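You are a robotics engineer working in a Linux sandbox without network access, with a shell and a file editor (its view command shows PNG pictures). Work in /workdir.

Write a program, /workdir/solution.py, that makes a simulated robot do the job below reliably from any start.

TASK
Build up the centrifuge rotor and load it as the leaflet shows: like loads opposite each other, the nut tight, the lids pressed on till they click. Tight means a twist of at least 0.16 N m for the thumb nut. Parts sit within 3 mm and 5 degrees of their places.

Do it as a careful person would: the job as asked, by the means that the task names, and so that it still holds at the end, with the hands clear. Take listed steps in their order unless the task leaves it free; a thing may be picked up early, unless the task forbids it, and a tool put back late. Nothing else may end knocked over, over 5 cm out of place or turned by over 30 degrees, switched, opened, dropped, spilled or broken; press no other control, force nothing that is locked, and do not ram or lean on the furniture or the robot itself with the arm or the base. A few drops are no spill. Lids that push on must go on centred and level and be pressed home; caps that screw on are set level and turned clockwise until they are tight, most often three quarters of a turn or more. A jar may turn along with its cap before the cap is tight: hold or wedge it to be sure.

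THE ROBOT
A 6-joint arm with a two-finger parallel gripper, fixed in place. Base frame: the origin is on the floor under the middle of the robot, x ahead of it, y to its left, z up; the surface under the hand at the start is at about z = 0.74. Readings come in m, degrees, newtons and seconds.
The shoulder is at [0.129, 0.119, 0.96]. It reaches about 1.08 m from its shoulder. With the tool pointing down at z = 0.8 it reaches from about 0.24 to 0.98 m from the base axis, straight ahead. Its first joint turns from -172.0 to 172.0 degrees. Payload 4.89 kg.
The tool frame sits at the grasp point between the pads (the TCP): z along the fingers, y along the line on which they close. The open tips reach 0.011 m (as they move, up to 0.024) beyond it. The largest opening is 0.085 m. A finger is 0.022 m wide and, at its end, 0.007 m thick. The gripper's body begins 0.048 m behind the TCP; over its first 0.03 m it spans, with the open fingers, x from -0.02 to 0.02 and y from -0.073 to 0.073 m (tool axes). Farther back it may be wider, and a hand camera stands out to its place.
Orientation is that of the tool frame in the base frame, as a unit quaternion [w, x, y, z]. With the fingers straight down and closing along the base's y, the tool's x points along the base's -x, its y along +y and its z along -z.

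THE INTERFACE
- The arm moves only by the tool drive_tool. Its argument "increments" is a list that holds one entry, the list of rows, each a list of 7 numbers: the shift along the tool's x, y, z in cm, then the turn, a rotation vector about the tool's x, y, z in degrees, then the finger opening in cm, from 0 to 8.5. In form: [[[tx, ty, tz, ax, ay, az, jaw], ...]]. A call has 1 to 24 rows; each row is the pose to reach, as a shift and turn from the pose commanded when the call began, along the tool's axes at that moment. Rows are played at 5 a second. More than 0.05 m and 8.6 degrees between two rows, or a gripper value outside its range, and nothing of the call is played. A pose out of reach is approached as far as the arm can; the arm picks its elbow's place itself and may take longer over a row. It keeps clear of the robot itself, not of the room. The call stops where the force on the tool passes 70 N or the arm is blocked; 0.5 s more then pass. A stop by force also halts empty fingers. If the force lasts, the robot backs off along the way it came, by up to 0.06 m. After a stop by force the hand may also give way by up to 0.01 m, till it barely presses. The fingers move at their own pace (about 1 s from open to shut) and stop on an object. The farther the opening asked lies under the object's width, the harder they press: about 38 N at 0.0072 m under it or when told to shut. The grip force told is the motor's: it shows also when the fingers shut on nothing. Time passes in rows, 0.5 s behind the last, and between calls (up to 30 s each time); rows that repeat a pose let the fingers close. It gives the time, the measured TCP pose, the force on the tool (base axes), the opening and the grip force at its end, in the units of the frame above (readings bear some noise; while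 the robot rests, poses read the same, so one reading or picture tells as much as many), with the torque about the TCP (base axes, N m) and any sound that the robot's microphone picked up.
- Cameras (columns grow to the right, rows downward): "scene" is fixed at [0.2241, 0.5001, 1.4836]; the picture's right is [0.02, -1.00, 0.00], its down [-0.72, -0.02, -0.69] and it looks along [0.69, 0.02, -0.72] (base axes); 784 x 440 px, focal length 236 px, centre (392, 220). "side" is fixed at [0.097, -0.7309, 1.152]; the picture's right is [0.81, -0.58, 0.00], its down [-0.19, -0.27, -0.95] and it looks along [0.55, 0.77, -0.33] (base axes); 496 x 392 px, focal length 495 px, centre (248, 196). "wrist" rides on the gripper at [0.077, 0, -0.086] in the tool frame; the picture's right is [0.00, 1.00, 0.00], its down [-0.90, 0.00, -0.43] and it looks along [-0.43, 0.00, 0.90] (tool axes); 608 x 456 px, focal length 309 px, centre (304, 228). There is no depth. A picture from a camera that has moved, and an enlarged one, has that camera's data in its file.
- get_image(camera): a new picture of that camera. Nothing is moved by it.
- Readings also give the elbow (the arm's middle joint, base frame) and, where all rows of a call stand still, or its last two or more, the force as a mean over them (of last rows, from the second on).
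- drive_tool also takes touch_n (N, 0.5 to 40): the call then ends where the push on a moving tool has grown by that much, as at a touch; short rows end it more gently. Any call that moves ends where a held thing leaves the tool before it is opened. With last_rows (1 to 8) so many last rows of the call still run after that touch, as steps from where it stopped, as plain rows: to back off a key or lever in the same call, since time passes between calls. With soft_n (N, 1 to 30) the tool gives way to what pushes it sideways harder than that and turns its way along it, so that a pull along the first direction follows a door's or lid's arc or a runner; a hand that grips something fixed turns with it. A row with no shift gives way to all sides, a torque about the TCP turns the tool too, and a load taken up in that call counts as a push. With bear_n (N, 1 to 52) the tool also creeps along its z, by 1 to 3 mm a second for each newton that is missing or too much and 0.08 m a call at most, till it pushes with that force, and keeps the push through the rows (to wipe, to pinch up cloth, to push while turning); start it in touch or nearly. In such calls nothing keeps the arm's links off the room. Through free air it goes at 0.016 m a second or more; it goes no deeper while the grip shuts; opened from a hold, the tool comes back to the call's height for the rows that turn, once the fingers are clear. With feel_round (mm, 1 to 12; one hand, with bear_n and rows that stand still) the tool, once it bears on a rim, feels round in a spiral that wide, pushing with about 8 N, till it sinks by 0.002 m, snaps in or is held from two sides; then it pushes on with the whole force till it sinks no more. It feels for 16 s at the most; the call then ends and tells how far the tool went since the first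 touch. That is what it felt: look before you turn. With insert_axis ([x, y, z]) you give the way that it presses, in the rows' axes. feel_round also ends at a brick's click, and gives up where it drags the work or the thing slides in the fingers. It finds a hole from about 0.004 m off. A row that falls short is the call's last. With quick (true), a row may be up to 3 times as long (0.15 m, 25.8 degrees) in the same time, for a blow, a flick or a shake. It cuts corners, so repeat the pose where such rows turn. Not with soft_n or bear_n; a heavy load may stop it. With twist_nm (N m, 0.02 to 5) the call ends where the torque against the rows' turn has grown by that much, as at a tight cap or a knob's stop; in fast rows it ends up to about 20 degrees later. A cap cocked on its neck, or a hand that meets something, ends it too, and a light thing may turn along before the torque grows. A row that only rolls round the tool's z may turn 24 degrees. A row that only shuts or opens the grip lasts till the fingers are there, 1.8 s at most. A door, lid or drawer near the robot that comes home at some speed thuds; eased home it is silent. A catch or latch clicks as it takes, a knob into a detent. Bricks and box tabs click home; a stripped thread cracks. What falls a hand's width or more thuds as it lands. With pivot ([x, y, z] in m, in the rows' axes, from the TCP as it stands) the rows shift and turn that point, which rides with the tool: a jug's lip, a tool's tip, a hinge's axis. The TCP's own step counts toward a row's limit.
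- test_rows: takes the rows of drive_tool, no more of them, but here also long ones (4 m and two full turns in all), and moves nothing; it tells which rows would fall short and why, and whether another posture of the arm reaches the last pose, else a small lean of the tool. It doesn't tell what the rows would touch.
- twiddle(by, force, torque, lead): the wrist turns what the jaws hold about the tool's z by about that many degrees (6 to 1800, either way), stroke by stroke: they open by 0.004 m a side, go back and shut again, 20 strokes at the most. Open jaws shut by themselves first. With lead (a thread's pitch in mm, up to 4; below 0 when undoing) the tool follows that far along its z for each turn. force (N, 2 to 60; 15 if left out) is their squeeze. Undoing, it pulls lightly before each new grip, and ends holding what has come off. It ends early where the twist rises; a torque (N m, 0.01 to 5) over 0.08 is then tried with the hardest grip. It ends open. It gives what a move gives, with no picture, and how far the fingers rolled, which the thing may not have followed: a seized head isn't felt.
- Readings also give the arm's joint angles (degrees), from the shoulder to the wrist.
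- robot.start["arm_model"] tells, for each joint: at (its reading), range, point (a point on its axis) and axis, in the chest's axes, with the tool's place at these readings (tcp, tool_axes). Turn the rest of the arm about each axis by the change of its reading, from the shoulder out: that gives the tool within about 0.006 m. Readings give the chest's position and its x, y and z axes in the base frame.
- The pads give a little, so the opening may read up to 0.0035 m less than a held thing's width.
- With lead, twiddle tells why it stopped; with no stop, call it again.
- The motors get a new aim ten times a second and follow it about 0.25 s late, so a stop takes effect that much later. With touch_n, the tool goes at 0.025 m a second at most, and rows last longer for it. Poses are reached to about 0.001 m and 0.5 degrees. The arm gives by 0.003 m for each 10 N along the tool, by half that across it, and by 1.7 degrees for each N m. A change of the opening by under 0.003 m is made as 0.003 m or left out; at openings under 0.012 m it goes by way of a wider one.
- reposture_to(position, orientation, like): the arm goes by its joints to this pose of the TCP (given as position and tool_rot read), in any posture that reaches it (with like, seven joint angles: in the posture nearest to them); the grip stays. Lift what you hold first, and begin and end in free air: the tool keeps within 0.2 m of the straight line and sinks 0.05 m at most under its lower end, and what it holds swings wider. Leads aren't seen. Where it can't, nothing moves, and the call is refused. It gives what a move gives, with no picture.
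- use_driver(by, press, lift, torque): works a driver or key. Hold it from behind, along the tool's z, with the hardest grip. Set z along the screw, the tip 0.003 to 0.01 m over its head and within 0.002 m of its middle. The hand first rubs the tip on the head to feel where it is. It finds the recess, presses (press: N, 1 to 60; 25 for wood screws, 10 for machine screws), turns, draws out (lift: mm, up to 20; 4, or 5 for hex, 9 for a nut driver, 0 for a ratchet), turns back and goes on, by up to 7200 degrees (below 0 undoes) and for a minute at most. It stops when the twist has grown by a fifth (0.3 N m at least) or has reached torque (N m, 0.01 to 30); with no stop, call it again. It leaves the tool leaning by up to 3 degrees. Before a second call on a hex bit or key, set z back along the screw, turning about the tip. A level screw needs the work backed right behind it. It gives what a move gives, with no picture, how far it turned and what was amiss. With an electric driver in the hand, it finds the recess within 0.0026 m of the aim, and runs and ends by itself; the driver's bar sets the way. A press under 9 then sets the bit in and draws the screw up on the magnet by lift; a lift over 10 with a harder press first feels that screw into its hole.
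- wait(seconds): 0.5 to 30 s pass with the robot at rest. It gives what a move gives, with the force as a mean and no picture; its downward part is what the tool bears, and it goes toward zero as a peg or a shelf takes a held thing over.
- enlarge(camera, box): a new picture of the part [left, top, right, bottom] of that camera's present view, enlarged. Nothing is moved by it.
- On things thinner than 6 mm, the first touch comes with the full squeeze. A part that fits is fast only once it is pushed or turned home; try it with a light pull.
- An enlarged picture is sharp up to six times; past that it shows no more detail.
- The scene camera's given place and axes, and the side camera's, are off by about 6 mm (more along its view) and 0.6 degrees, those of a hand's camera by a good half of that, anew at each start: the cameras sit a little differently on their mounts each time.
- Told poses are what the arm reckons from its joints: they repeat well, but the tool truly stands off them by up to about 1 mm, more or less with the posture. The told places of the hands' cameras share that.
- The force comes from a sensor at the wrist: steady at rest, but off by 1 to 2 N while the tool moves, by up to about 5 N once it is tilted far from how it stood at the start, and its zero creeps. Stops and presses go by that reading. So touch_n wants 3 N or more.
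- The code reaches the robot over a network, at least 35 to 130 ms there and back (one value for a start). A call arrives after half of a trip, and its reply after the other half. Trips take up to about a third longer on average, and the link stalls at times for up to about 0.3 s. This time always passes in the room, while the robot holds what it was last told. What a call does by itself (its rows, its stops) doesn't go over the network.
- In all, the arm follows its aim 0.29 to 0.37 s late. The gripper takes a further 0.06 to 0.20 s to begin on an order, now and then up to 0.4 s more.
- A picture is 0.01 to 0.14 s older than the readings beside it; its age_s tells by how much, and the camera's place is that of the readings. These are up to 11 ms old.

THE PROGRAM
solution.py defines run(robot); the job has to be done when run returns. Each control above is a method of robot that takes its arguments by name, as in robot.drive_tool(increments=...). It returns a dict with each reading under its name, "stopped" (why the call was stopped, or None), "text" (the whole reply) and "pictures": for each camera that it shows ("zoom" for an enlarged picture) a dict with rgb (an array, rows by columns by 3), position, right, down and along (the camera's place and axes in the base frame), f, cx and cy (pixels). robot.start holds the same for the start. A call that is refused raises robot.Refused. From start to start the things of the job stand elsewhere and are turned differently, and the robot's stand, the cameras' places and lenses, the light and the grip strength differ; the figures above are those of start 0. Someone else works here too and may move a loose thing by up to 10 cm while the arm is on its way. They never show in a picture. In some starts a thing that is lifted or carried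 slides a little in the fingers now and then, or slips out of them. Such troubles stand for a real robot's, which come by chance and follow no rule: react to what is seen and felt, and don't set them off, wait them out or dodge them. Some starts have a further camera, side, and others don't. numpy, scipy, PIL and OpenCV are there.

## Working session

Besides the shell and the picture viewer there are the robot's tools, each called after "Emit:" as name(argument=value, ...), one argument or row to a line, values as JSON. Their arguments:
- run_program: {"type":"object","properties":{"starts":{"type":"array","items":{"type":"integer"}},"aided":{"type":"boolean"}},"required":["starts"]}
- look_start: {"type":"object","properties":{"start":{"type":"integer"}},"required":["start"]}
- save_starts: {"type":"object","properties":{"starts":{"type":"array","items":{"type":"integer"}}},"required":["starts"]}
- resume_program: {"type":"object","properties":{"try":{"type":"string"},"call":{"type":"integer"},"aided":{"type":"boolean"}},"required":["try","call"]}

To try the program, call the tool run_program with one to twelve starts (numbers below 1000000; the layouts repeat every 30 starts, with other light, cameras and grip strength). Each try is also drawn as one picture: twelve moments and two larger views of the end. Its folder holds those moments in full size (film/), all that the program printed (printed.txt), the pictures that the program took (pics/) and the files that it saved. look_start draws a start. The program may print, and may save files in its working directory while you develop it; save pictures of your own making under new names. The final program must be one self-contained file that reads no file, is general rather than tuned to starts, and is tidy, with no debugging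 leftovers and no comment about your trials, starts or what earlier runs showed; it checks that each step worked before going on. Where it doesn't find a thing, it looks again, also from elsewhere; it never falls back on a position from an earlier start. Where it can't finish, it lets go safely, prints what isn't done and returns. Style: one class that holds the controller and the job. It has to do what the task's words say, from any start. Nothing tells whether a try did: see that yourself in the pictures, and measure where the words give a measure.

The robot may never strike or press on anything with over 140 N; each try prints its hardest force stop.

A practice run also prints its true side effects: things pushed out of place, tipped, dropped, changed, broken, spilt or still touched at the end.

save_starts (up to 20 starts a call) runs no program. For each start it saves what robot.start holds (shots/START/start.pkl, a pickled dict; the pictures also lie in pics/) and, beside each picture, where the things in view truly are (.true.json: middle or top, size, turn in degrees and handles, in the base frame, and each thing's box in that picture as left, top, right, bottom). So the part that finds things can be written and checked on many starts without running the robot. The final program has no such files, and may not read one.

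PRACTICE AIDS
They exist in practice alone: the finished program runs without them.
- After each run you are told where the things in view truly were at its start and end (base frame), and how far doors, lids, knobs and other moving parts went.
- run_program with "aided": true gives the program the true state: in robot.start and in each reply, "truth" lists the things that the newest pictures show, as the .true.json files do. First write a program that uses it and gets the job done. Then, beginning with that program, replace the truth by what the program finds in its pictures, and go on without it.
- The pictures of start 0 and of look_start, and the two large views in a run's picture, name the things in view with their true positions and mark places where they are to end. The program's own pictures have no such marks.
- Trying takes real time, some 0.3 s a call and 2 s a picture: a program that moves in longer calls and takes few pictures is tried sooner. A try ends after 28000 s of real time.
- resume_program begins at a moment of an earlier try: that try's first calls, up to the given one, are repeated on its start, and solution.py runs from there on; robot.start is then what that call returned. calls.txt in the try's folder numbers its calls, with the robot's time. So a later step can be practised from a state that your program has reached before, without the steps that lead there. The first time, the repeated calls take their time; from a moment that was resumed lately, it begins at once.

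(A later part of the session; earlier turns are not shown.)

```bash
cd /workdir; sed -n 1,380p dev/p6_job.py
```

```text
# ---------------------------------------------------------------- the job

CRUISE = TABLE + 0.145                     # nothing of the hand or its load travels lower
SIGHT = turn('y', -11)[:3, 2]              # the middle of what the fingers leave free in the picture
ROOM_LOW, ROOM_CELL, ROOM_SIZE = np.array([-0.2, -1.1, TABLE]), 0.01, (160, 220, 60)
REACHABLE = (-0.1, -0.95), (1.3, 1.05)


class RotorJob:
    """Builds up and loads the rotor. A step that goes wrong raises RuntimeError and is tried anew."""

    def __init__(self, robot):
        self.robot = robot
        self.arm = measure_arm(robot.start)
        self.seats, self.things, self.held, self.sounds = empty_seats(), [], None, ''
        self.note(robot.start)
        self.aim, self.jaw = self.tool, WIDEST
        self.first = robot.start['pictures']['wrist']
        self.mount = self.told_mount = inverse(self.tool) @ camera_pose(self.first)
        self.cast = np.ones(3)
        self.room, self.clutter = np.ones(ROOM_SIZE), None
        self.ground = None                 # the outline of the table's part on which things were found
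        self.mishap = None                 # a place at which things may no longer be as known
        self.spurned, self.refuted = [], []  # holds that failed, and things that were not as thought
        self.sweeps = self.setbacks = 0

    # ------------------------------------------------------------ moving

    def note(self, reply):
        w, x, y, z = reply['tool_rot']
        self.tool = shift(*reply['position'])
        self.tool[:3, :3] = Rotation.from_quat([x, y, z, w]).as_matrix()
        self.width = reply['grip_width']
        self.sounds += str(reply.get('heard', ''))
        if self.held:
            self.held.pose = self.tool @ self.held.grip
        return reply

    def rows(self, poses):
        rows, last = [], np.zeros(3)
        for pose in poses:
            six = as_six(inverse(self.aim) @ pose)
            last = min(six[3:], six[3:] - 2 * np.pi * unit(six[3:]), key=lambda way: np.linalg.norm(way - last))
            rows.append(np.r_[100 * six[:3], np.degrees(last), 100 * self.jaw].tolist())
        return [rows]

    def drive(self, poses, **stops):
        """Plays the poses; tells whether one of the stops that were asked for ended the move."""
        for first in range(0, len(poses), 21):
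            chunk = poses[first:first + 21]
            reply = self.note(self.robot.drive_tool(increments=self.rows(chunk), **stops))
            astray = rows_between(self.tool, chunk[-1], 0.016) > 0.25
            self.aim = self.tool if reply['stopped'] or astray else chunk[-1]
            if self.held and (self.width < self.held.width - 4 * MM or 'left the tool' in str(reply['stopped'])):
                part, self.held = self.held, None
                self.lose(part, 'slipped out of the fingers')
            if reply['stopped'] and stops:
                return True
            if reply['stopped'] or any(key.startswith('out of reach') for key in reply):
                raise RuntimeError('the arm did not get there')
        return False

    def close_in(self, goal, touch, step=0.004):
        """Moves the tool from where it truly stands to the goal, but stops at a touch."""
        goal = goal @ inverse(self.tool) @ self.aim
        step = max(step, rows_between(self.aim, goal, 1e-3) * 1e-3 / 20)
        return self.drive(line(self.aim, goal, step), touch_n=touch)

    def set_jaw(self, opening):
        self.jaw = min(opening, WIDEST)
        self.drive([self.aim] * 2)

    def back_off(self, opening):
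        """Opens the fingers and draws them back along their length."""
        self.set_jaw(opening)
        away = self.aim @ shift(z=-0.055)
        self.drive(line(self.aim, away, 0.015) + [away])

    def outline(self):
        """Points on the hand and on what it holds, in the tool frame."""
        points = hand_points(round(self.width / MM))
        return np.vstack([points, skin(self.held.kind, self.held.grip)]) if self.held else points

    def raised(self, tool, outline):
        return shift(z=max(0, CRUISE - carry(tool, outline)[:, 2].min())) @ tool

    def free_room(self, points):
        """How far the nearest of the points is from whatever stands about that is no part."""
        cells = ((points - ROOM_LOW) / ROOM_CELL).T
        return ndimage.map_coordinates(self.room, cells, order=1, mode='nearest').min()

    def slack(self, angles):
        """How far the joints are from the ends of their ranges."""
        return min((angles - self.arm.limits[:, 0]).min(), (self.arm.limits[:, 1] - angles).min())

    def headroom(self, tool, outline):
        """The room left around hand and forearm at this pose; None where the arm can't take it."""
        angles = joints_for(self.arm, tool)
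        if angles is None or self.slack(angles) < 0:
            return None
        chain = posture(self.arm, angles)[1]
        links = np.vstack([np.linspace(a, b, n) for a, b, n in zip(chain, chain[1:], (9, 4, 3))])
        return min(self.free_room(carry(tool, outline)), self.free_room(links) - 0.06,
                   links[:, 2].min() - 0.06 - TABLE, gap(links, hulls(self.others()), 0.16) - 0.06)

    def route(self, start, goal):
        """Poses from one raised pose to another that keep clear of tall things."""
        outline, best = self.outline()[::3], (-np.inf, None)
        for radius, rise in itertools.product((2.0, 0.6, 0.45), (0, 0.04, 0.1, 0.17)):
            stops = [start, goal]
            if (radius, rise) != (2.0, 0):
                outward = [(pose[:3, 3] - self.arm.foot) * [1, 1, 0] for pose in stops]
                stops[1:1] = [shift(*rise * UP - unit(out) * max(0, np.linalg.norm(out) - radius)) @ pose
                              for pose, out in zip(stops, outward)]
            if any(self.headroom(pose, outline) is None for pose in stops):
                continue
            way = [pose for a, b in zip(stops, stops[1:]) for pose in arc(self.arm, a, b) + [b]]
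            room = min(min(self.headroom(pose, outline) or 0, carry(pose, outline)[:, 2].min() - CRUISE + 0.04)
                       for pose in way)
            if room > best[0] + 0.003:
                best = room, way
            if room > 0.03:
                break
        if best[0] < 0.003:
            raise RuntimeError('there is no free way for the arm')
        return best[1]

    def rise(self, more=0.0):
        """The poses that lift the hand straight up to where it may travel."""
        return line(self.aim, shift(z=more) @ self.raised(self.aim, self.outline()))

    def travel(self, goal):
        """Goes up and over to the goal, which lies high enough."""
        way = self.rise()
        self.drive(way + way[-1:] * (len(way) > 1) + self.route(way[-1], goal))

    def playable(self, poses):
        """Whether the robot itself finds nothing against passing through these poses."""
        way, last = [], self.aim
        for pose in poses:
            steps = arc(self.arm, last, pose)
            way += steps[::-len(steps) // 3][::-1]
            last = pose
        try:
            return 'would fall short' not in self.robot.test_rows(increments=self.rows(way))
        except self.robot.Refused:
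            return True

    # ------------------------------------------------------------ looking

    def picture(self, points=None):
        """A picture of the hand camera, enlarged around the points if some are given."""
        if points is None:
            shot = self.robot.get_image(camera='wrist')['pictures']['wrist']
        else:
            size = np.array(self.first['rgb'].shape[1::-1])
            lens = Record(pose=self.tool @ self.mount, f=self.first['f'], centre=size / 2)
            pixels = np.clip(project(lens, points)[0], 0, size)
            half = size / 2 * np.clip((1.15 * np.ptp(pixels, axis=0) / size).max() + 0.05, 1 / 6, 1)
            middle = np.clip((pixels.min(0) + pixels.max(0)) / 2, half, size - half)
            box = np.r_[middle - half, middle + half].round().astype(int).tolist()
            shot = self.robot.enlarge(camera='wrist', box=box)['pictures']['zoom']
        tool = camera_pose(shot) @ inverse(self.told_mount)
        tool[:3, 3] = self.tool[:3, 3]
        self.tool = tool
        if self.held:
            self.held.pose = tool @ self.held.grip
        return Record(rgb=shot['rgb'], f=shot['f'], centre=np.array([shot['cx'], shot['cy']]), tool=tool,
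                      pose=tool @ self.mount, hand=placed(hand_blocks(self.width)[:-3], tool), made={},
                      white=self.cast * max(np.percentile(shot['rgb'][::4, ::4].mean(2), 92), 30))

    def close_up(self, thing):
        return self.picture(skin(thing.kind, thing.pose))

    def facing(self, point, yaw, lean, distance):
        """The tool pose that puts a point in the middle of the free part of the picture."""
        tool = hand_at(0, 0, 0, heading(point - self.arm.foot) + yaw, lean)
        tool[:3, 3] = point - tool[:3, :3] @ (self.mount[:3, 3] + distance * SIGHT)
        return tool

    def look_at(self, point, yaw, lean, distance):
        """Turns the camera to a point, as nearly as it can with this yaw from looking outward and this lean."""
        outline = self.outline()
        options = itertools.product((0, -30, 30, -60, 60, -90, 90, 135, -135), (5, -15, -35), (0, 0.06, 0.14))
        for turned, leaning, farther in sorted(options, key=lambda o: abs(o[0]) + 1.5 * abs(o[1] - lean) + 300 * o[2]):
            tool = self.raised(self.facing(point, yaw + turned, leaning, distance + farther), outline)
            if self.strain(tool, outline) < 4 + lean_of(tool) / 15 and self.playable([tool]):
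                return self.travel(tool)
        raise RuntimeError('there is no place to look from')

    def sweep(self):
        """Pairs of pictures over all that the arm can reach: from above, then facing outward."""
        views, spots, other = [], [], self.sweeps % 2
        self.sweeps += 1
        for azimuths, yaw, lean, radius in [(np.linspace(-56, 70, 8 + other), -90, 11, 0.58 - 0.06 * other),
                                            (np.linspace(62, -48, 6 + other), 0, -14, 0.92 - 0.06 * other)]:
            for azimuth in azimuths[::1 if self.tool[1, 3] < 0.08 else -1]:
                point = self.arm.foot * [1, 1, 0] + turn('z', azimuth)[:3, 0] * radius + TABLE * UP
                spots.append(self.facing(point, yaw, lean, 0.49 / np.cos(np.radians(11 - lean))))
        if self.ground is None:
            self.drive(line(self.aim, shift(z=max(0, TABLE + 0.38 - self.aim[2, 3])) @ self.aim))
        else:
            self.travel(spots[0])
        self.jaw = WIDEST
        for spot, side in itertools.product(spots, (-0.025, 0.025)):
            self.drive(arc(self.arm, self.aim, spot @ shift(y=side)) + [spot @ shift(y=side)])
            views.append(self.picture())
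        pixels = np.vstack([view.rgb[::4, ::4].reshape(-1, 3) for view in views])
        white = np.median(pixels[pixels.min(1) >= 0.75 * np.percentile(pixels.min(1), 95)], axis=0)
        self.cast = white / white.mean()
        for view in views:
            view.white = self.cast * view.white.mean()
        return views

    def map_room(self, points):
        """Keeps the distance to whatever the points show, taken as solid down to the table."""
        cells = np.round((points - ROOM_LOW) / ROOM_CELL).astype(int)
        cells, counts = np.unique(cells[((cells >= 0) & (cells < ROOM_SIZE)).all(1)], axis=0, return_counts=True)
        heights = np.zeros(ROOM_SIZE[:2], int)
        np.maximum.at(heights, tuple(cells[counts > 3, :2].T), cells[counts > 3, 2])
        labels = ndimage.label(ndimage.binary_dilation(heights, np.ones((3, 3))))[0]
        heights[np.bincount(labels.ravel(), heights.ravel() > 0)[labels] < 30] = 0
        solid = (np.arange(ROOM_SIZE[2]) <= heights[..., None]) & (heights[..., None] > 0)
        self.room = ndimage.distance_transform_edt(~solid) * ROOM_CELL if solid.any() else np.ones(ROOM_SIZE)

    def survey(self):
        """Finds the loose things and what else stands about; the first time, also the camera's true place."""
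        first, views = self.ground is None, self.sweep()
        pairs = list(zip(views[::2], views[1::2]))
        views = [view for view in views if (view.rgb.min(2) > 0.6 * view.white.min()).mean() > 0.1]
        if first:
            points = np.vstack([raised_points(*pair) for pair in pairs])
            self.map_room(points[points[:, 2] > CRUISE])
            self.calibrate(views)
        self.clutter = np.vstack([raised_points(*pair) for pair in pairs])
        self.revise(views, *REACHABLE, *[(as_laid_out, 0.4)] * first, (lying_flat, 0.28))
        if first:
            self.ground = cv2.convexHull(np.float32([thing.pose[:2, 3] for thing in self.things]))

    def calibrate(self, views):
        """Finds the hand camera's true place by looking at the coloured parts from all round."""
        self.things = []
        self.identify(patch_of(views, *REACHABLE), [BLUE, YELLOW, BOTTLE, TUBE], (as_laid_out, 0.35))
        marks, near = self.things, []
        if len(marks) < 3:
            raise RuntimeError('too few parts are in view')
        places = np.array([mark.pose[:3, 3] for mark in marks])
        crowd = np.exp(-dot(places - places[:, None], places - places[:, None]) / 0.12 ** 2).sum(1)
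        for yaw in (-135, -45, 45, 135):
            self.look_at(places[crowd.argmax()] + 0.06 * UP, yaw, 5, 0.24)
            near.append(self.picture())
        for _ in range(2):
            self.mount, error = camera_mount(self.mount, views + near, marks)
            for view in views + near:
                view.pose = view.tool @ self.mount
            for mark in marks:
                mark.pose = fit(mark.kind, mark.pose, views, self.hiders(mark))
        if error > 0.002:
            raise RuntimeError('the pictures do not agree with each other')
        self.things = []

    def search(self, point):
        """Looks around a point from all sides for whatever is missing, and then everywhere if need be."""
        self.drive(self.rise())
        self.set_jaw(WIDEST)
        point, views = np.r_[point[:2], TABLE + 0.03], []
        yaws = np.array([-135, -45, 45, 135]) + 25 * (self.setbacks % 3 - 1)
        for yaw in yaws[::1 if wrap(heading(-self.tool[:, 0]) - heading(point - self.arm.foot)) < 0 else -1]:
            self.look_at(point, yaw, -15, 0.3)
            views.append(self.picture())
        self.revise(views, point[:2] - 0.24, point[:2] + 0.24, (lying_flat, 0.42), (tumbled, 0.3))
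        self.mishap = None
        if any(map(self.missing, KINDS)):
            self.survey()

    # ------------------------------------------------------------ keeping track of things

    def others(self, thing=None):
        """The things that stand about, but for this one."""
        return [other for other in self.things if other is not thing and other is not self.held]

    def hiders(self, thing):
        return solids(other for other in self.things if other is not thing)

    def loose(self, kind):
        return [thing for thing in self.things if thing.kind is kind and not thing.seated]

    def missing(self, kind):
        return kind.count - sum(thing.kind is kind for thing in self.things)

    def add(self, kind, pose):
        self.things.append(Record(kind=kind, pose=pose, seated=False, stray=self.ground is not None))

    def lose(self, thing, why):
        """Gives a thing up as missing, to be looked for next."""
        self.things = [other for other in self.things if other is not thing]
        self.mishap = middle_of(thing.kind, thing.pose)
        raise RuntimeError('the %s %s' % (thing.kind.name, why))

    def base_of(self, seat):
        return seat.on.part if seat.on else next(iter(self.loose(STAND)), None)

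    def place_of(self, seat):
        return level(self.base_of(seat).pose) @ seat.pose

    def open_seats(self):
        return [seat for seat in self.seats if not seat.part and self.base_of(seat)]

    def occupy(self, seat, part):
        """Counts the part as seated if it is at the seat."""
        error = inverse(self.place_of(seat)) @ part.pose
        twist = wrap(heading(error[:, 0]), part.kind.period) if part.kind.period else 0
        if np.linalg.norm(error[:3, 3]) < 3 * MM and abs(error[2, 2]) > np.cos(np.radians(5)) and abs(twist) < 5:
            seat.part, seat.done, part.seated = part, part.kind is not NUT, True
        return part.seated

    def candidates(self, patch, kind, rests):
        """The poses in which the patch may show a thing of this kind that rests in one of the given ways."""
        hiders, count, found = self.hiders(None), 2 * self.missing(kind) + 6, []
        groups = [list(guesses(patch, kind, rest)) for rest in rests(kind)]
        if rests is tumbled:
            groups, count = [sorted(itertools.chain(*groups), key=lambda guess: -guess[0])[:1500]], 70
        for group in groups:
            for pose in itertools.islice((pose for _, pose in group if self.could_rest(kind, pose, 8 * MM)), count):
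                for start in [pose, end_for_end(kind, pose)][:2 if abs(pose[2, 2]) < 0.5 else 1]:
                    prior = AS_TUMBLED if rests is tumbled else ON_TABLE
                    fitted = fit(kind, start, patch.views, hiders, prior, reaches=(5, 4, 3, 2, 1.5))
                    found.append(support(kind, fitted, patch.views, hiders, True))
                    found[-1].rating *= 0.5 ** self.doubts(kind, fitted)
        return found

    def identify(self, patch, kinds, *rounds):
        """Adds the missing things of these kinds; a round has the ways they may rest and the support asked for."""
        found = []
        for rests, least in rounds:
            for kind in filter(self.missing, kinds):
                found += self.candidates(patch, kind, rests)
            for best in sorted(found, key=lambda entry: -entry.rating):
                if best.share > least and self.missing(best.kind) and self.could_rest(best.kind, best.pose, 3 * MM):
                    self.add(best.kind, best.pose)

    def doubts(self, kind, pose):
        """How often a thing that was thought to be at this pose has not been found there."""
        return sum(thing.kind is kind and rows_between(thing.pose, pose, 0.005) < 1 for thing in self.refuted)

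    def could_rest(self, kind, pose, margin):
        """Whether a thing at this pose would be free of others, and either lie flat or be propped up."""
        points = skin(kind, pose)
        height = points[:, 2].min() - TABLE
        flat = height < 0.006 and any(abs(rest[2, :3]) @ abs(pose[2, :3]) > 0.995 for rest in kind.rests)
        apart = clearance(kind, pose, self.things)
        overhead = np.r_[middle_of(kind, pose)[:2], CRUISE]
        return min(apart, height) > -margin and (flat or apart < margin) and self.free_room(overhead[None]) > 0.01

    def revise(self, views, low, high, *rounds):
        """Brings what is known of the things between two corners in line with the views."""
        patch = patch_of(views, low, high)
        for thing in self.others():
            if not thing.seated and self.confirm(thing, views, ON_TABLE) < 0.3:
                self.things = self.others(thing)
                if thing.kind is STAND:
                    self.follow(thing, patch)
        for seat in self.open_seats():
            if self.missing(seat.kind):
                pose = fit(seat.kind, self.place_of(seat), views, self.hiders(None), AS_TUMBLED)
                if support(seat.kind, pose, views, self.hiders(None), True).share > 0.45:
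                    self.add(seat.kind, pose)
        self.identify(patch, KINDS, *rounds)
        for seat in self.open_seats():
            any(self.occupy(seat, part) for part in self.loose(seat.kind) if part.kind is not LID)
        for pose, half in hulls(self.things):
            self.clutter = self.clutter[(np.abs(carry(inverse(pose), self.clutter)) > half + 0.022).any(1)]
        self.map_room(self.clutter)

    def follow(self, stand, patch):
        """Finds the stand anew, and takes along what has been built on it."""
        built = [stand] + [thing for thing in self.things if thing.seated]
        self.things = [thing for thing in self.things if not thing.seated]
```

```bash
cd /workdir; sed -n 381,760p dev/p6_job.py
```

```text
        self.identify(patch, [STAND], (as_laid_out, 0.3))
        if not self.missing(STAND):
            found = self.things.pop().pose
            change = found @ turn('z', -90 * round(heading((inverse(stand.pose) @ found)[:, 0]) / 90))
            change = change @ inverse(stand.pose)
            for thing in built:
                thing.pose = change @ thing.pose
        self.things += built

    def confirm(self, thing, views, prior):
        """Refines a thing's pose, and tells how well the views bear it out (nan if they don't show its place)."""
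        kind, pose, hiders = thing.kind, thing.pose, self.hiders(thing)
        views = [view for view in views if len(showing(view, kind, pose, view.hand + hiders))
                 > max(18, 0.1 * kind.edges[:, 12].sum())]
        if not views:
            return np.nan
        starts = [(0, pose)] + [(0.03, end_for_end(kind, pose))] * (prior is AS_LYING and kind.period == 180)
        starts += [(0.08, shift(*0.008 * turn('z', a)[:3, 0]) @ pose) for a in range(0, 360, 60)]
        score, pose = best_fit(kind, starts, views, hiders, prior)
        if score > self.bar():
            thing.pose = pose
        return score

    def bar(self):
        """The support from which on a fit is believed; less is asked each time that it has led nowhere."""
        return max(0.28, 0.4 - 0.03 * len(self.refuted))

    def measure_grip(self):
        """Finds how the held part sits in the fingers, where it may have slid."""
        part = self.held
        view = self.close_up(part)
        frame = view.tool @ shift(z=tip_reach(self.width) - 0.008)
        falls = [unit(-tool[2, :3] * [1, 0, 1]) for tool in (view.tool, part.origin.tool)]
        prior = AS_HELD + sum(np.outer(*[np.r_[2 * MM * fall, 0, 0, 0]] * 2) for fall in falls)
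        moves = [(0, np.eye(4))]
        moves += [(0.02, shift(*slide * MM * fall)) for slide in (4, 8, 12) for fall in falls]
        moves += [(0.1, shift(x * MM, 0, z * MM) @ turn('y', swing)) for x, z, swing
                  in itertools.product(range(-12, 13, 4), (-4, 0, 4, 8), (0, -5, 5, -10, 10))]
        taken = inverse(frame) @ view.tool @ inverse(part.hold.tool)
        starts = [(handicap, frame @ move @ taken) for handicap, move in moves]
        score, pose = best_fit(part.kind, starts, [view], self.hiders(part), prior, frame)
        if score > 0.3:
            part.pose, part.grip = pose, inverse(view.tool) @ pose

    # ------------------------------------------------------------ planning

    def strain(self, tool, outline, part=None):
        """What speaks against a tool pose: lean, joints near their ends, little room. Infinite if it can't be."""
        room = self.headroom(tool, outline)
        if room is None or room < 0.006:
            return np.inf
        angles, points, others = joints_for(self.arm, tool), carry(tool, outline), self.others(part)
        loose = gap(points, hulls(thing for thing in others if thing.kind.grips and not thing.seated), 0.012)
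        firm = gap(points, hulls(thing for thing in others if not thing.kind.grips or thing.seated), 0.005)
        firm, slack = min(firm, points[:, 2].min() - TABLE - MM), self.slack(angles)
        if slack < 8 or not 20 < angles[4] < 160 or loose < 0.002 or firm < 0.3 * MM:
            return np.inf
        return (lean_of(tool) / 15 + 3 * abs(tool[2, 1]) + max(0, 25 - slack) / 8 + (angles[5] / 200) ** 2
                + max(0, 0.035 - room) / 0.006 + (0.012 - loose) / 0.003 + (1 - firm / 0.005) ** 2)

    def stance(self, part, poses, hold, openings, lean):
        """The best of the poses for the part to be taken up or left in, with this hold."""
        best = Record(cost=np.inf)
        closed = hand_points(hold.width)
        loaded = np.vstack([closed, skin(part.kind, inverse(hold.tool))])
        for pose, (rank, opening) in itertools.product(poses, enumerate(openings)):
            tool = pose @ hold.tool
            if lean_of(tool) > lean or lean_of(tool) / 15 + 3 * abs(tool[2, 1]) + rank >= best.cost:
                continue
            opened, away = hand_points(opening), tool @ shift(z=-0.055)
            cost = 0
            for stop, outline in [(tool, np.vstack([closed, opened])), (self.raised(tool, loaded), loaded),
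                                  (self.raised(away, opened), opened), (away, opened),
                                  (tool @ shift(z=-0.025), opened), (shift(z=0.04) @ tool, closed)]:
                cost = max(cost, rank + self.strain(stop, outline, part))
                if cost >= best.cost:
                    break
            else:
                best = Record(cost=cost, pose=pose, tool=tool, opening=opening * MM, high=self.raised(tool, loaded))
        return best

    def plan(self, parts, goals, lean, openings):
        """The best hold in which one of the parts can be taken up and left in one of the goal poses."""
        def workable(plan):
            return self.playable([plan.take.high, plan.take.tool, plan.take.high, plan.leave.high, plan.leave.tool])

        kind, options = parts[0].kind, []
        spins = [turn('z', a) for a in range(0, 360, kind.period or 30)]
        for part, hold in itertools.product(parts, holds_for(kind.name)):
            poses = [part.pose @ spin for spin in spins]
            leans = [min(lean_of(pose @ hold.tool) for pose in side) for side in (poses, goals[:48])]
            cost = hold.cost + 1.5 * sum(hold is other for other in self.spurned)
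            if leans[0] < 65 and leans[1] < lean:
                options.append((cost + sum(leans) / 15, cost, part, hold, poses))
        plans, ends = [], {}
        for bound, cost, part, hold, poses in sorted(options, key=lambda option: option[0]):
            while plans and plans[0].cost < bound + 0.6:
                best = plans.pop(0)
                if workable(best):
                    return best
            if id(hold) not in ends:
                ends[id(hold)] = self.stance(part, goals, hold, [hold.width + extra for extra in openings], lean)
            if ends[id(hold)].cost < np.inf:
                take = self.stance(part, poses, hold, hold.openings, 65)
                if take.cost < np.inf:
                    plans.append(Record(cost=cost + take.cost + ends[id(hold)].cost,
                                        part=part, hold=hold, take=take, leave=ends[id(hold)]))
                    plans.sort(key=lambda entry: entry.cost)
        return next(filter(workable, plans), None)

    def free_spots(self, part):
        """A few places on the table with room all round, the handiest first."""
        spots, blocks = [], hulls(self.others(part))
        for x, y in itertools.product(np.arange(0.1, 1.0, 0.03), np.arange(-0.8, 0.8, 0.03)):
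            radius = np.hypot(x - self.arm.foot[0], y)
            if 0.35 < radius < 0.75 and cv2.pointPolygonTest(self.ground, (x, y), True) > 0.02:
                column = np.array([[x, y, TABLE + z] for z in (0.01, 0.06, 0.15)])
                room = min(gap(column, blocks, 0.2), self.free_room(column) - 0.04) - part.kind.radius
                if room > 0.025:
                    spots.append((np.hypot(*column[0, :2] - part.pose[:2, 3]) + abs(radius - 0.55)
                                  + 5 * max(0, 0.08 - room), x, y))
        chosen = []
        for _, x, y in sorted(spots):
            if len(chosen) < 3 and all(np.hypot(x - u, y - v) > 0.1 for u, v in chosen):
                chosen.append((x, y))
        return chosen

    def plan_relay(self, parts):
        """A plan to set one of the parts down where it is easier to take: upright, or else top to the robot."""
        parts = sorted(parts, key=lambda part: np.linalg.norm(part.pose[:2, 3] - self.tool[:2, 3]))
        for upright, part in itertools.product((True, False), parts):
            if upright and part.kind is TUBE:
                continue
            turns = itertools.product(*(range(0, 360, 30), [0]) if upright else ((-90, -60, -120), (0, 180)))
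            goals = [shift(x, y, TABLE) @ turn('z', heading([x, y]) + yaw) @ part.kind.rests[not upright]
                     @ turn('z', spin) for (x, y), (yaw, spin) in itertools.product(self.free_spots(part), turns)]
            plan = goals and self.plan([part], goals, 62, (14, 8))
            if plan:
                return plan
        return None

    # ------------------------------------------------------------ handling

    def take(self, plan):
        """Looks at the part from close by, grips it and lifts it."""
        part, hold = plan.part, plan.hold
        part.pose, self.jaw = plan.take.pose, plan.take.opening
        self.travel(self.raised(plan.take.tool @ shift(z=-0.055), hand_points(round(self.jaw / MM))))
        view = self.picture()
        for thing in self.others():
            if not thing.seated and np.linalg.norm(thing.pose[:3, 3] - part.pose[:3, 3]) < 0.14:
                if self.confirm(thing, [view], ON_TABLE) < 0.22 and not self.doubts(thing.kind, thing.pose):
                    self.refuted.append(thing)
                    self.lose(thing, 'is not where it was')
        away = self.reach_for(plan) @ shift(z=-0.055)
        self.drive(line(self.aim, away, 0.025) + [away])
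        if self.confirm(part, [self.close_up(part)], AS_LYING) < self.bar():
            self.refuted.append(part)
            self.lose(part, 'is not where it was')
        goal = self.reach_for(plan)
        self.close_in(goal @ shift(z=-0.045), 5)
        met = self.close_in(goal, 5) and rows_between(self.tool, goal, 1) > 0.003
        if not met:
            self.set_jaw((hold.width - 10) * MM)
        if met or abs(self.width - hold.width * MM) > 3 * MM:
            self.spurned.append(hold)
            self.back_off(plan.take.opening)
            self.lose(part, 'did not come between the fingers')
        part.hold, part.grip, part.width, self.held = hold, inverse(hold.tool), self.width, part
        part.origin = Record(pose=part.pose, tool=goal, opening=plan.take.opening)
        self.drive(line(self.aim, shift(z=0.04) @ self.aim, 0.015))

    def reach_for(self, plan):
        """The tool pose that takes the part as it is now known to lie, if the plan still holds."""
        tool = plan.part.pose @ plan.hold.tool
        change = rows_between(tool, plan.take.tool, 0.01)
        if change > 2 or change > 0.3 and self.strain(tool, hand_points(round(self.jaw / MM)), plan.part) == np.inf:
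            raise RuntimeError('the %s lies otherwise than thought' % plan.part.kind.name)
        return tool

    def let_go(self, opening):
        self.held = None
        self.back_off(opening)

    def set_down(self, stance):
        """Leaves the held part in a pose on the table or on what it was taken from."""
        part, goal = self.held, stance.pose
        self.travel(self.raised(goal @ inverse(part.grip), self.outline()))
        self.measure_grip()
        tool = goal @ inverse(part.grip)
        self.drive(line(self.aim, shift(z=0.05) @ tool, 0.03))
        self.close_in(shift(z=0.006) @ tool, 5)
        self.close_in(shift(z=-0.005) @ tool, 4, 0.0015)
        self.let_go(stance.opening)
        part.pose = shift(*part.pose[:2, 3] - goal[:2, 3]) @ goal
        if self.confirm(part, [self.close_up(part)], AS_LYING) < self.bar():
            self.lose(part, 'did not stay where it was left')

    def insert(self, plan, seat, offset):
        """Lowers the held part to the seat, and tells whether it got there; if not, lifts it clear again."""
        part, base = self.held, self.base_of(seat)

        def goal(height):
            return shift(*offset + height * UP) @ self.place_of(seat) @ plan.spin @ inverse(part.grip)

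        high = self.raised(goal(seat.entry + 0.02), self.outline())
        aside = shift(*-0.04 * unit(high[:3, 0] * [1, 1, 0])) @ high
        self.travel(aside if self.strain(aside, self.outline()) < plan.leave.cost + 3 else high)
        if self.confirm(base, [self.close_up(base)], AS_FITTED) < self.bar() and not self.doubts(base.kind, base.pose):
            self.refuted.append(base)
            self.mishap = base.pose[:3, 3]
            raise RuntimeError('the %s is not where it was' % base.kind.name)
        self.measure_grip()
        self.drive(line(self.aim, self.raised(goal(seat.entry + 0.02), self.outline())))
        self.close_in(goal(seat.entry + 0.008), 6, 0.005)
        self.drive([self.aim])
        self.measure_grip()
        self.sounds = ''
        self.close_in(goal(seat.entry + 0.003), 6)
        self.close_in(goal(0.004), 8)
        self.close_in(goal(-0.004), 6, 0.0015)
        left = self.tool[2, 3] - goal(0)[2, 3]
        if left < 0.003 if part.kind is not LID else left < 0.004 and self.press_home():
            return True
        self.drive(line(self.aim, shift(z=seat.entry + 0.014 - left) @ self.aim, 0.015))
        return False

    def press_home(self):
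        """Presses on the held lid until it clicks."""
        for force in (26, 36):
            if 'snap' not in self.sounds and 'click' not in self.sounds:
                self.close_in(shift(z=-0.02) @ self.tool, force, 0.0015)
        return 'snap' in self.sounds or 'click' in self.sounds

    def load(self, plan, seat):
        """Takes a part to its seat, and sees that it stays there."""
        part, plan.spin = plan.part, inverse(self.place_of(seat)) @ plan.leave.pose
        self.take(plan)
        offsets = [np.zeros(3)] * 2 + [1.2 * MM * turn('z', a)[:3, 0] for a in (0, 120, 240)]
        if not any(self.insert(plan, seat, offset) for offset in offsets):
            self.spurned.append(plan.hold)
            raise RuntimeError('the %s does not go in' % part.kind.name)
        self.let_go(plan.leave.opening)
        part.pose = self.place_of(seat) @ plan.spin
        if self.confirm(part, [self.close_up(part)], AS_FITTED) < 0.28 or not self.occupy(seat, part):
            self.lose(part, 'is not in its seat')

    def fetch(self, seat):
        """Fills the seat, or else moves a part so that the seat can be filled next."""
        parts = self.loose(seat.kind)
        goals = [self.place_of(seat) @ turn('z', a) for a in range(0, 360, seat.kind.period or 30)]
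        strays = [part for part in parts if part.stray]
        hemming = [thing for thing in self.things if thing.kind.grips and not thing.seated and thing.kind is not
                   seat.kind and any(clearance(part.kind, part.pose, [thing]) < 0.045 for part in parts)]
        for group in filter(None, (strays, parts, hemming)):
            plan = group is not hemming and self.plan(group, goals, seat.lean, (8, 4))
            if plan:
                return self.load(plan, seat)
            plan = self.plan_relay(group)
            if plan:
                self.take(plan)
                return self.set_down(plan.leave)
        self.setbacks += 1
        self.drag(parts[self.setbacks % len(parts)])

    def drag(self, part):
        """Presses the shut fingertips lightly on a part that can't be gripped, and draws it into the open."""
        points, others, options = skin(part.kind, part.pose), self.others(part), []
        middle, outline = middle_of(part.kind, part.pose), hand_points(4)
        top = points[np.argsort(np.linalg.norm(points - middle, axis=1))[:len(points) // 2], 2].max()
        now = clearance(part.kind, part.pose, others)
        for way in (0.04 * turn('z', a)[:3, 0] for a in range(0, 360, 30)):
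            rooms = [min(clearance(part.kind, shift(*t * way) @ part.pose, others), self.free_room(points + t * way))
                     for t in (0.3, 0.65, 1)]
            inside = min(cv2.pointPolygonTest(self.ground, (middle + way)[:2].tolist(), True), 0.03)
            for yaw, lean in itertools.product(range(-180, 180, 45), (0, 25)):
                tool = hand_at(*middle[:2], top, heading(way) + yaw, lean) @ shift(z=-tip_reach(0.004))
                if min(rooms) > min(now, 0) - 2 * MM:
                    cost = max(self.strain(pose, outline, part)
                               for pose in (tool, shift(*way) @ tool, self.raised(tool, outline)))
                    options.append((cost - 300 * min(rooms[-1], 0.03) - 200 * inside, tool, way))
        cost, tool, way = min(options, key=lambda option: option[0], default=(np.inf, None, None))
        if cost < np.inf:
            self.jaw = 0.004
            self.travel(self.raised(tool, outline))
            self.close_in(shift(z=0.01) @ tool, 5)
            self.close_in(shift(z=-0.012) @ tool, 4, 0.0015)
            self.drive(line(self.aim, shift(*way) @ self.aim, 0.004), touch_n=10)
            part.pose = shift(*way) @ part.pose
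        else:
            self.refuted.append(part)
            self.setbacks += 2
        self.lose(part, 'could not be gripped where it lay')

    def tighten(self, seat):
        """Runs the nut down its stud until it is tight on the rotor."""
        nut, hub = seat.part, seat.on.part.pose[:3, 3] + ROTOR.height * UP
        tool = hand_at(*hub[:2], nut.pose[2, 3] + 0.005 + tip_reach(0.03), heading(hub - self.arm.foot))
        self.jaw = 0.042
        self.travel(self.raised(tool, self.outline()))
        self.drive(line(self.aim, shift(z=0.02) @ tool))
        self.close_in(tool, 5)
        for _ in range(4):
            reply = self.note(self.robot.twiddle(by=1800, force=15, torque=0.3, lead=1.5))
            self.aim, self.jaw = self.tool, self.width
            tight = 'rose to the torque' in str(reply['stopped'])
            if tight or self.tool[2, 3] - tip_reach(0.03) < hub[2] + 0.002:
                break
        self.back_off(0.042)
        starts = [(0, shift(*hub + height * MM * UP)) for height in (0, 3, 6, 9)]
        prior = spread(0.5, 0.5, 3, 0.5, 0.5, 1)
        score, nut.pose = best_fit(NUT, starts, [self.close_up(nut)], self.hiders(nut), prior)
        if score < 0.3 and not tight:
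            seat.part = None
            self.lose(nut, 'is not on its stud')
        if not tight or nut.pose[2, 3] > hub[2] + 0.003:
            raise RuntimeError('the nut is not tight')
        seat.done = True

    # ------------------------------------------------------------ the whole job

    def advance(self, seat):
        """Takes the next step toward filling the seat."""
        if self.held:
            self.set_down(self.held.origin)
        elif self.ground is None:
            self.survey()
            if any(map(self.missing, KINDS)):
                self.survey()
        elif self.mishap is not None:
            self.search(self.mishap)
        elif seat.part:
            self.tighten(seat)
        elif self.loose(seat.kind) and self.base_of(seat):
            self.fetch(seat)
        else:
            self.setbacks += 4
            self.survey()

    def withdraw(self):
        """Leaves what is still held on whatever lies below, and takes the hand out of the way."""
        with contextlib.suppress(RuntimeError, self.robot.Refused):
            if self.held:
                self.set_down(self.held.origin)
        with contextlib.suppress(RuntimeError, self.robot.Refused):
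            if self.held:
                self.close_in(shift(z=TABLE - self.tool[2, 3]) @ self.tool, 5)
                self.let_go(self.width + 0.012)
        with contextlib.suppress(RuntimeError, self.robot.Refused):
            self.drive(self.rise(0.06))

    def work(self):
        for seat in self.seats:
            self.spurned, self.refuted, self.setbacks = [], [], 0
            for _ in range(50):
                if seat.done or self.setbacks > 14:
                    break
                try:
                    self.advance(seat)
                except (RuntimeError, self.robot.Refused) as trouble:
                    print('Setback: %s.' % trouble)
                    self.setbacks += 1
            if not seat.done:
                break
        self.withdraw()
        undone = collections.Counter(seat.kind.name for seat in self.seats if not seat.done)
        print('Not fitted: %s.' % ', '.join('%d x %s' % (count, name) for name, count in undone.items())
              if undone else 'The rotor is built up and loaded.')


def run(robot):
    RotorJob(robot).work()
```

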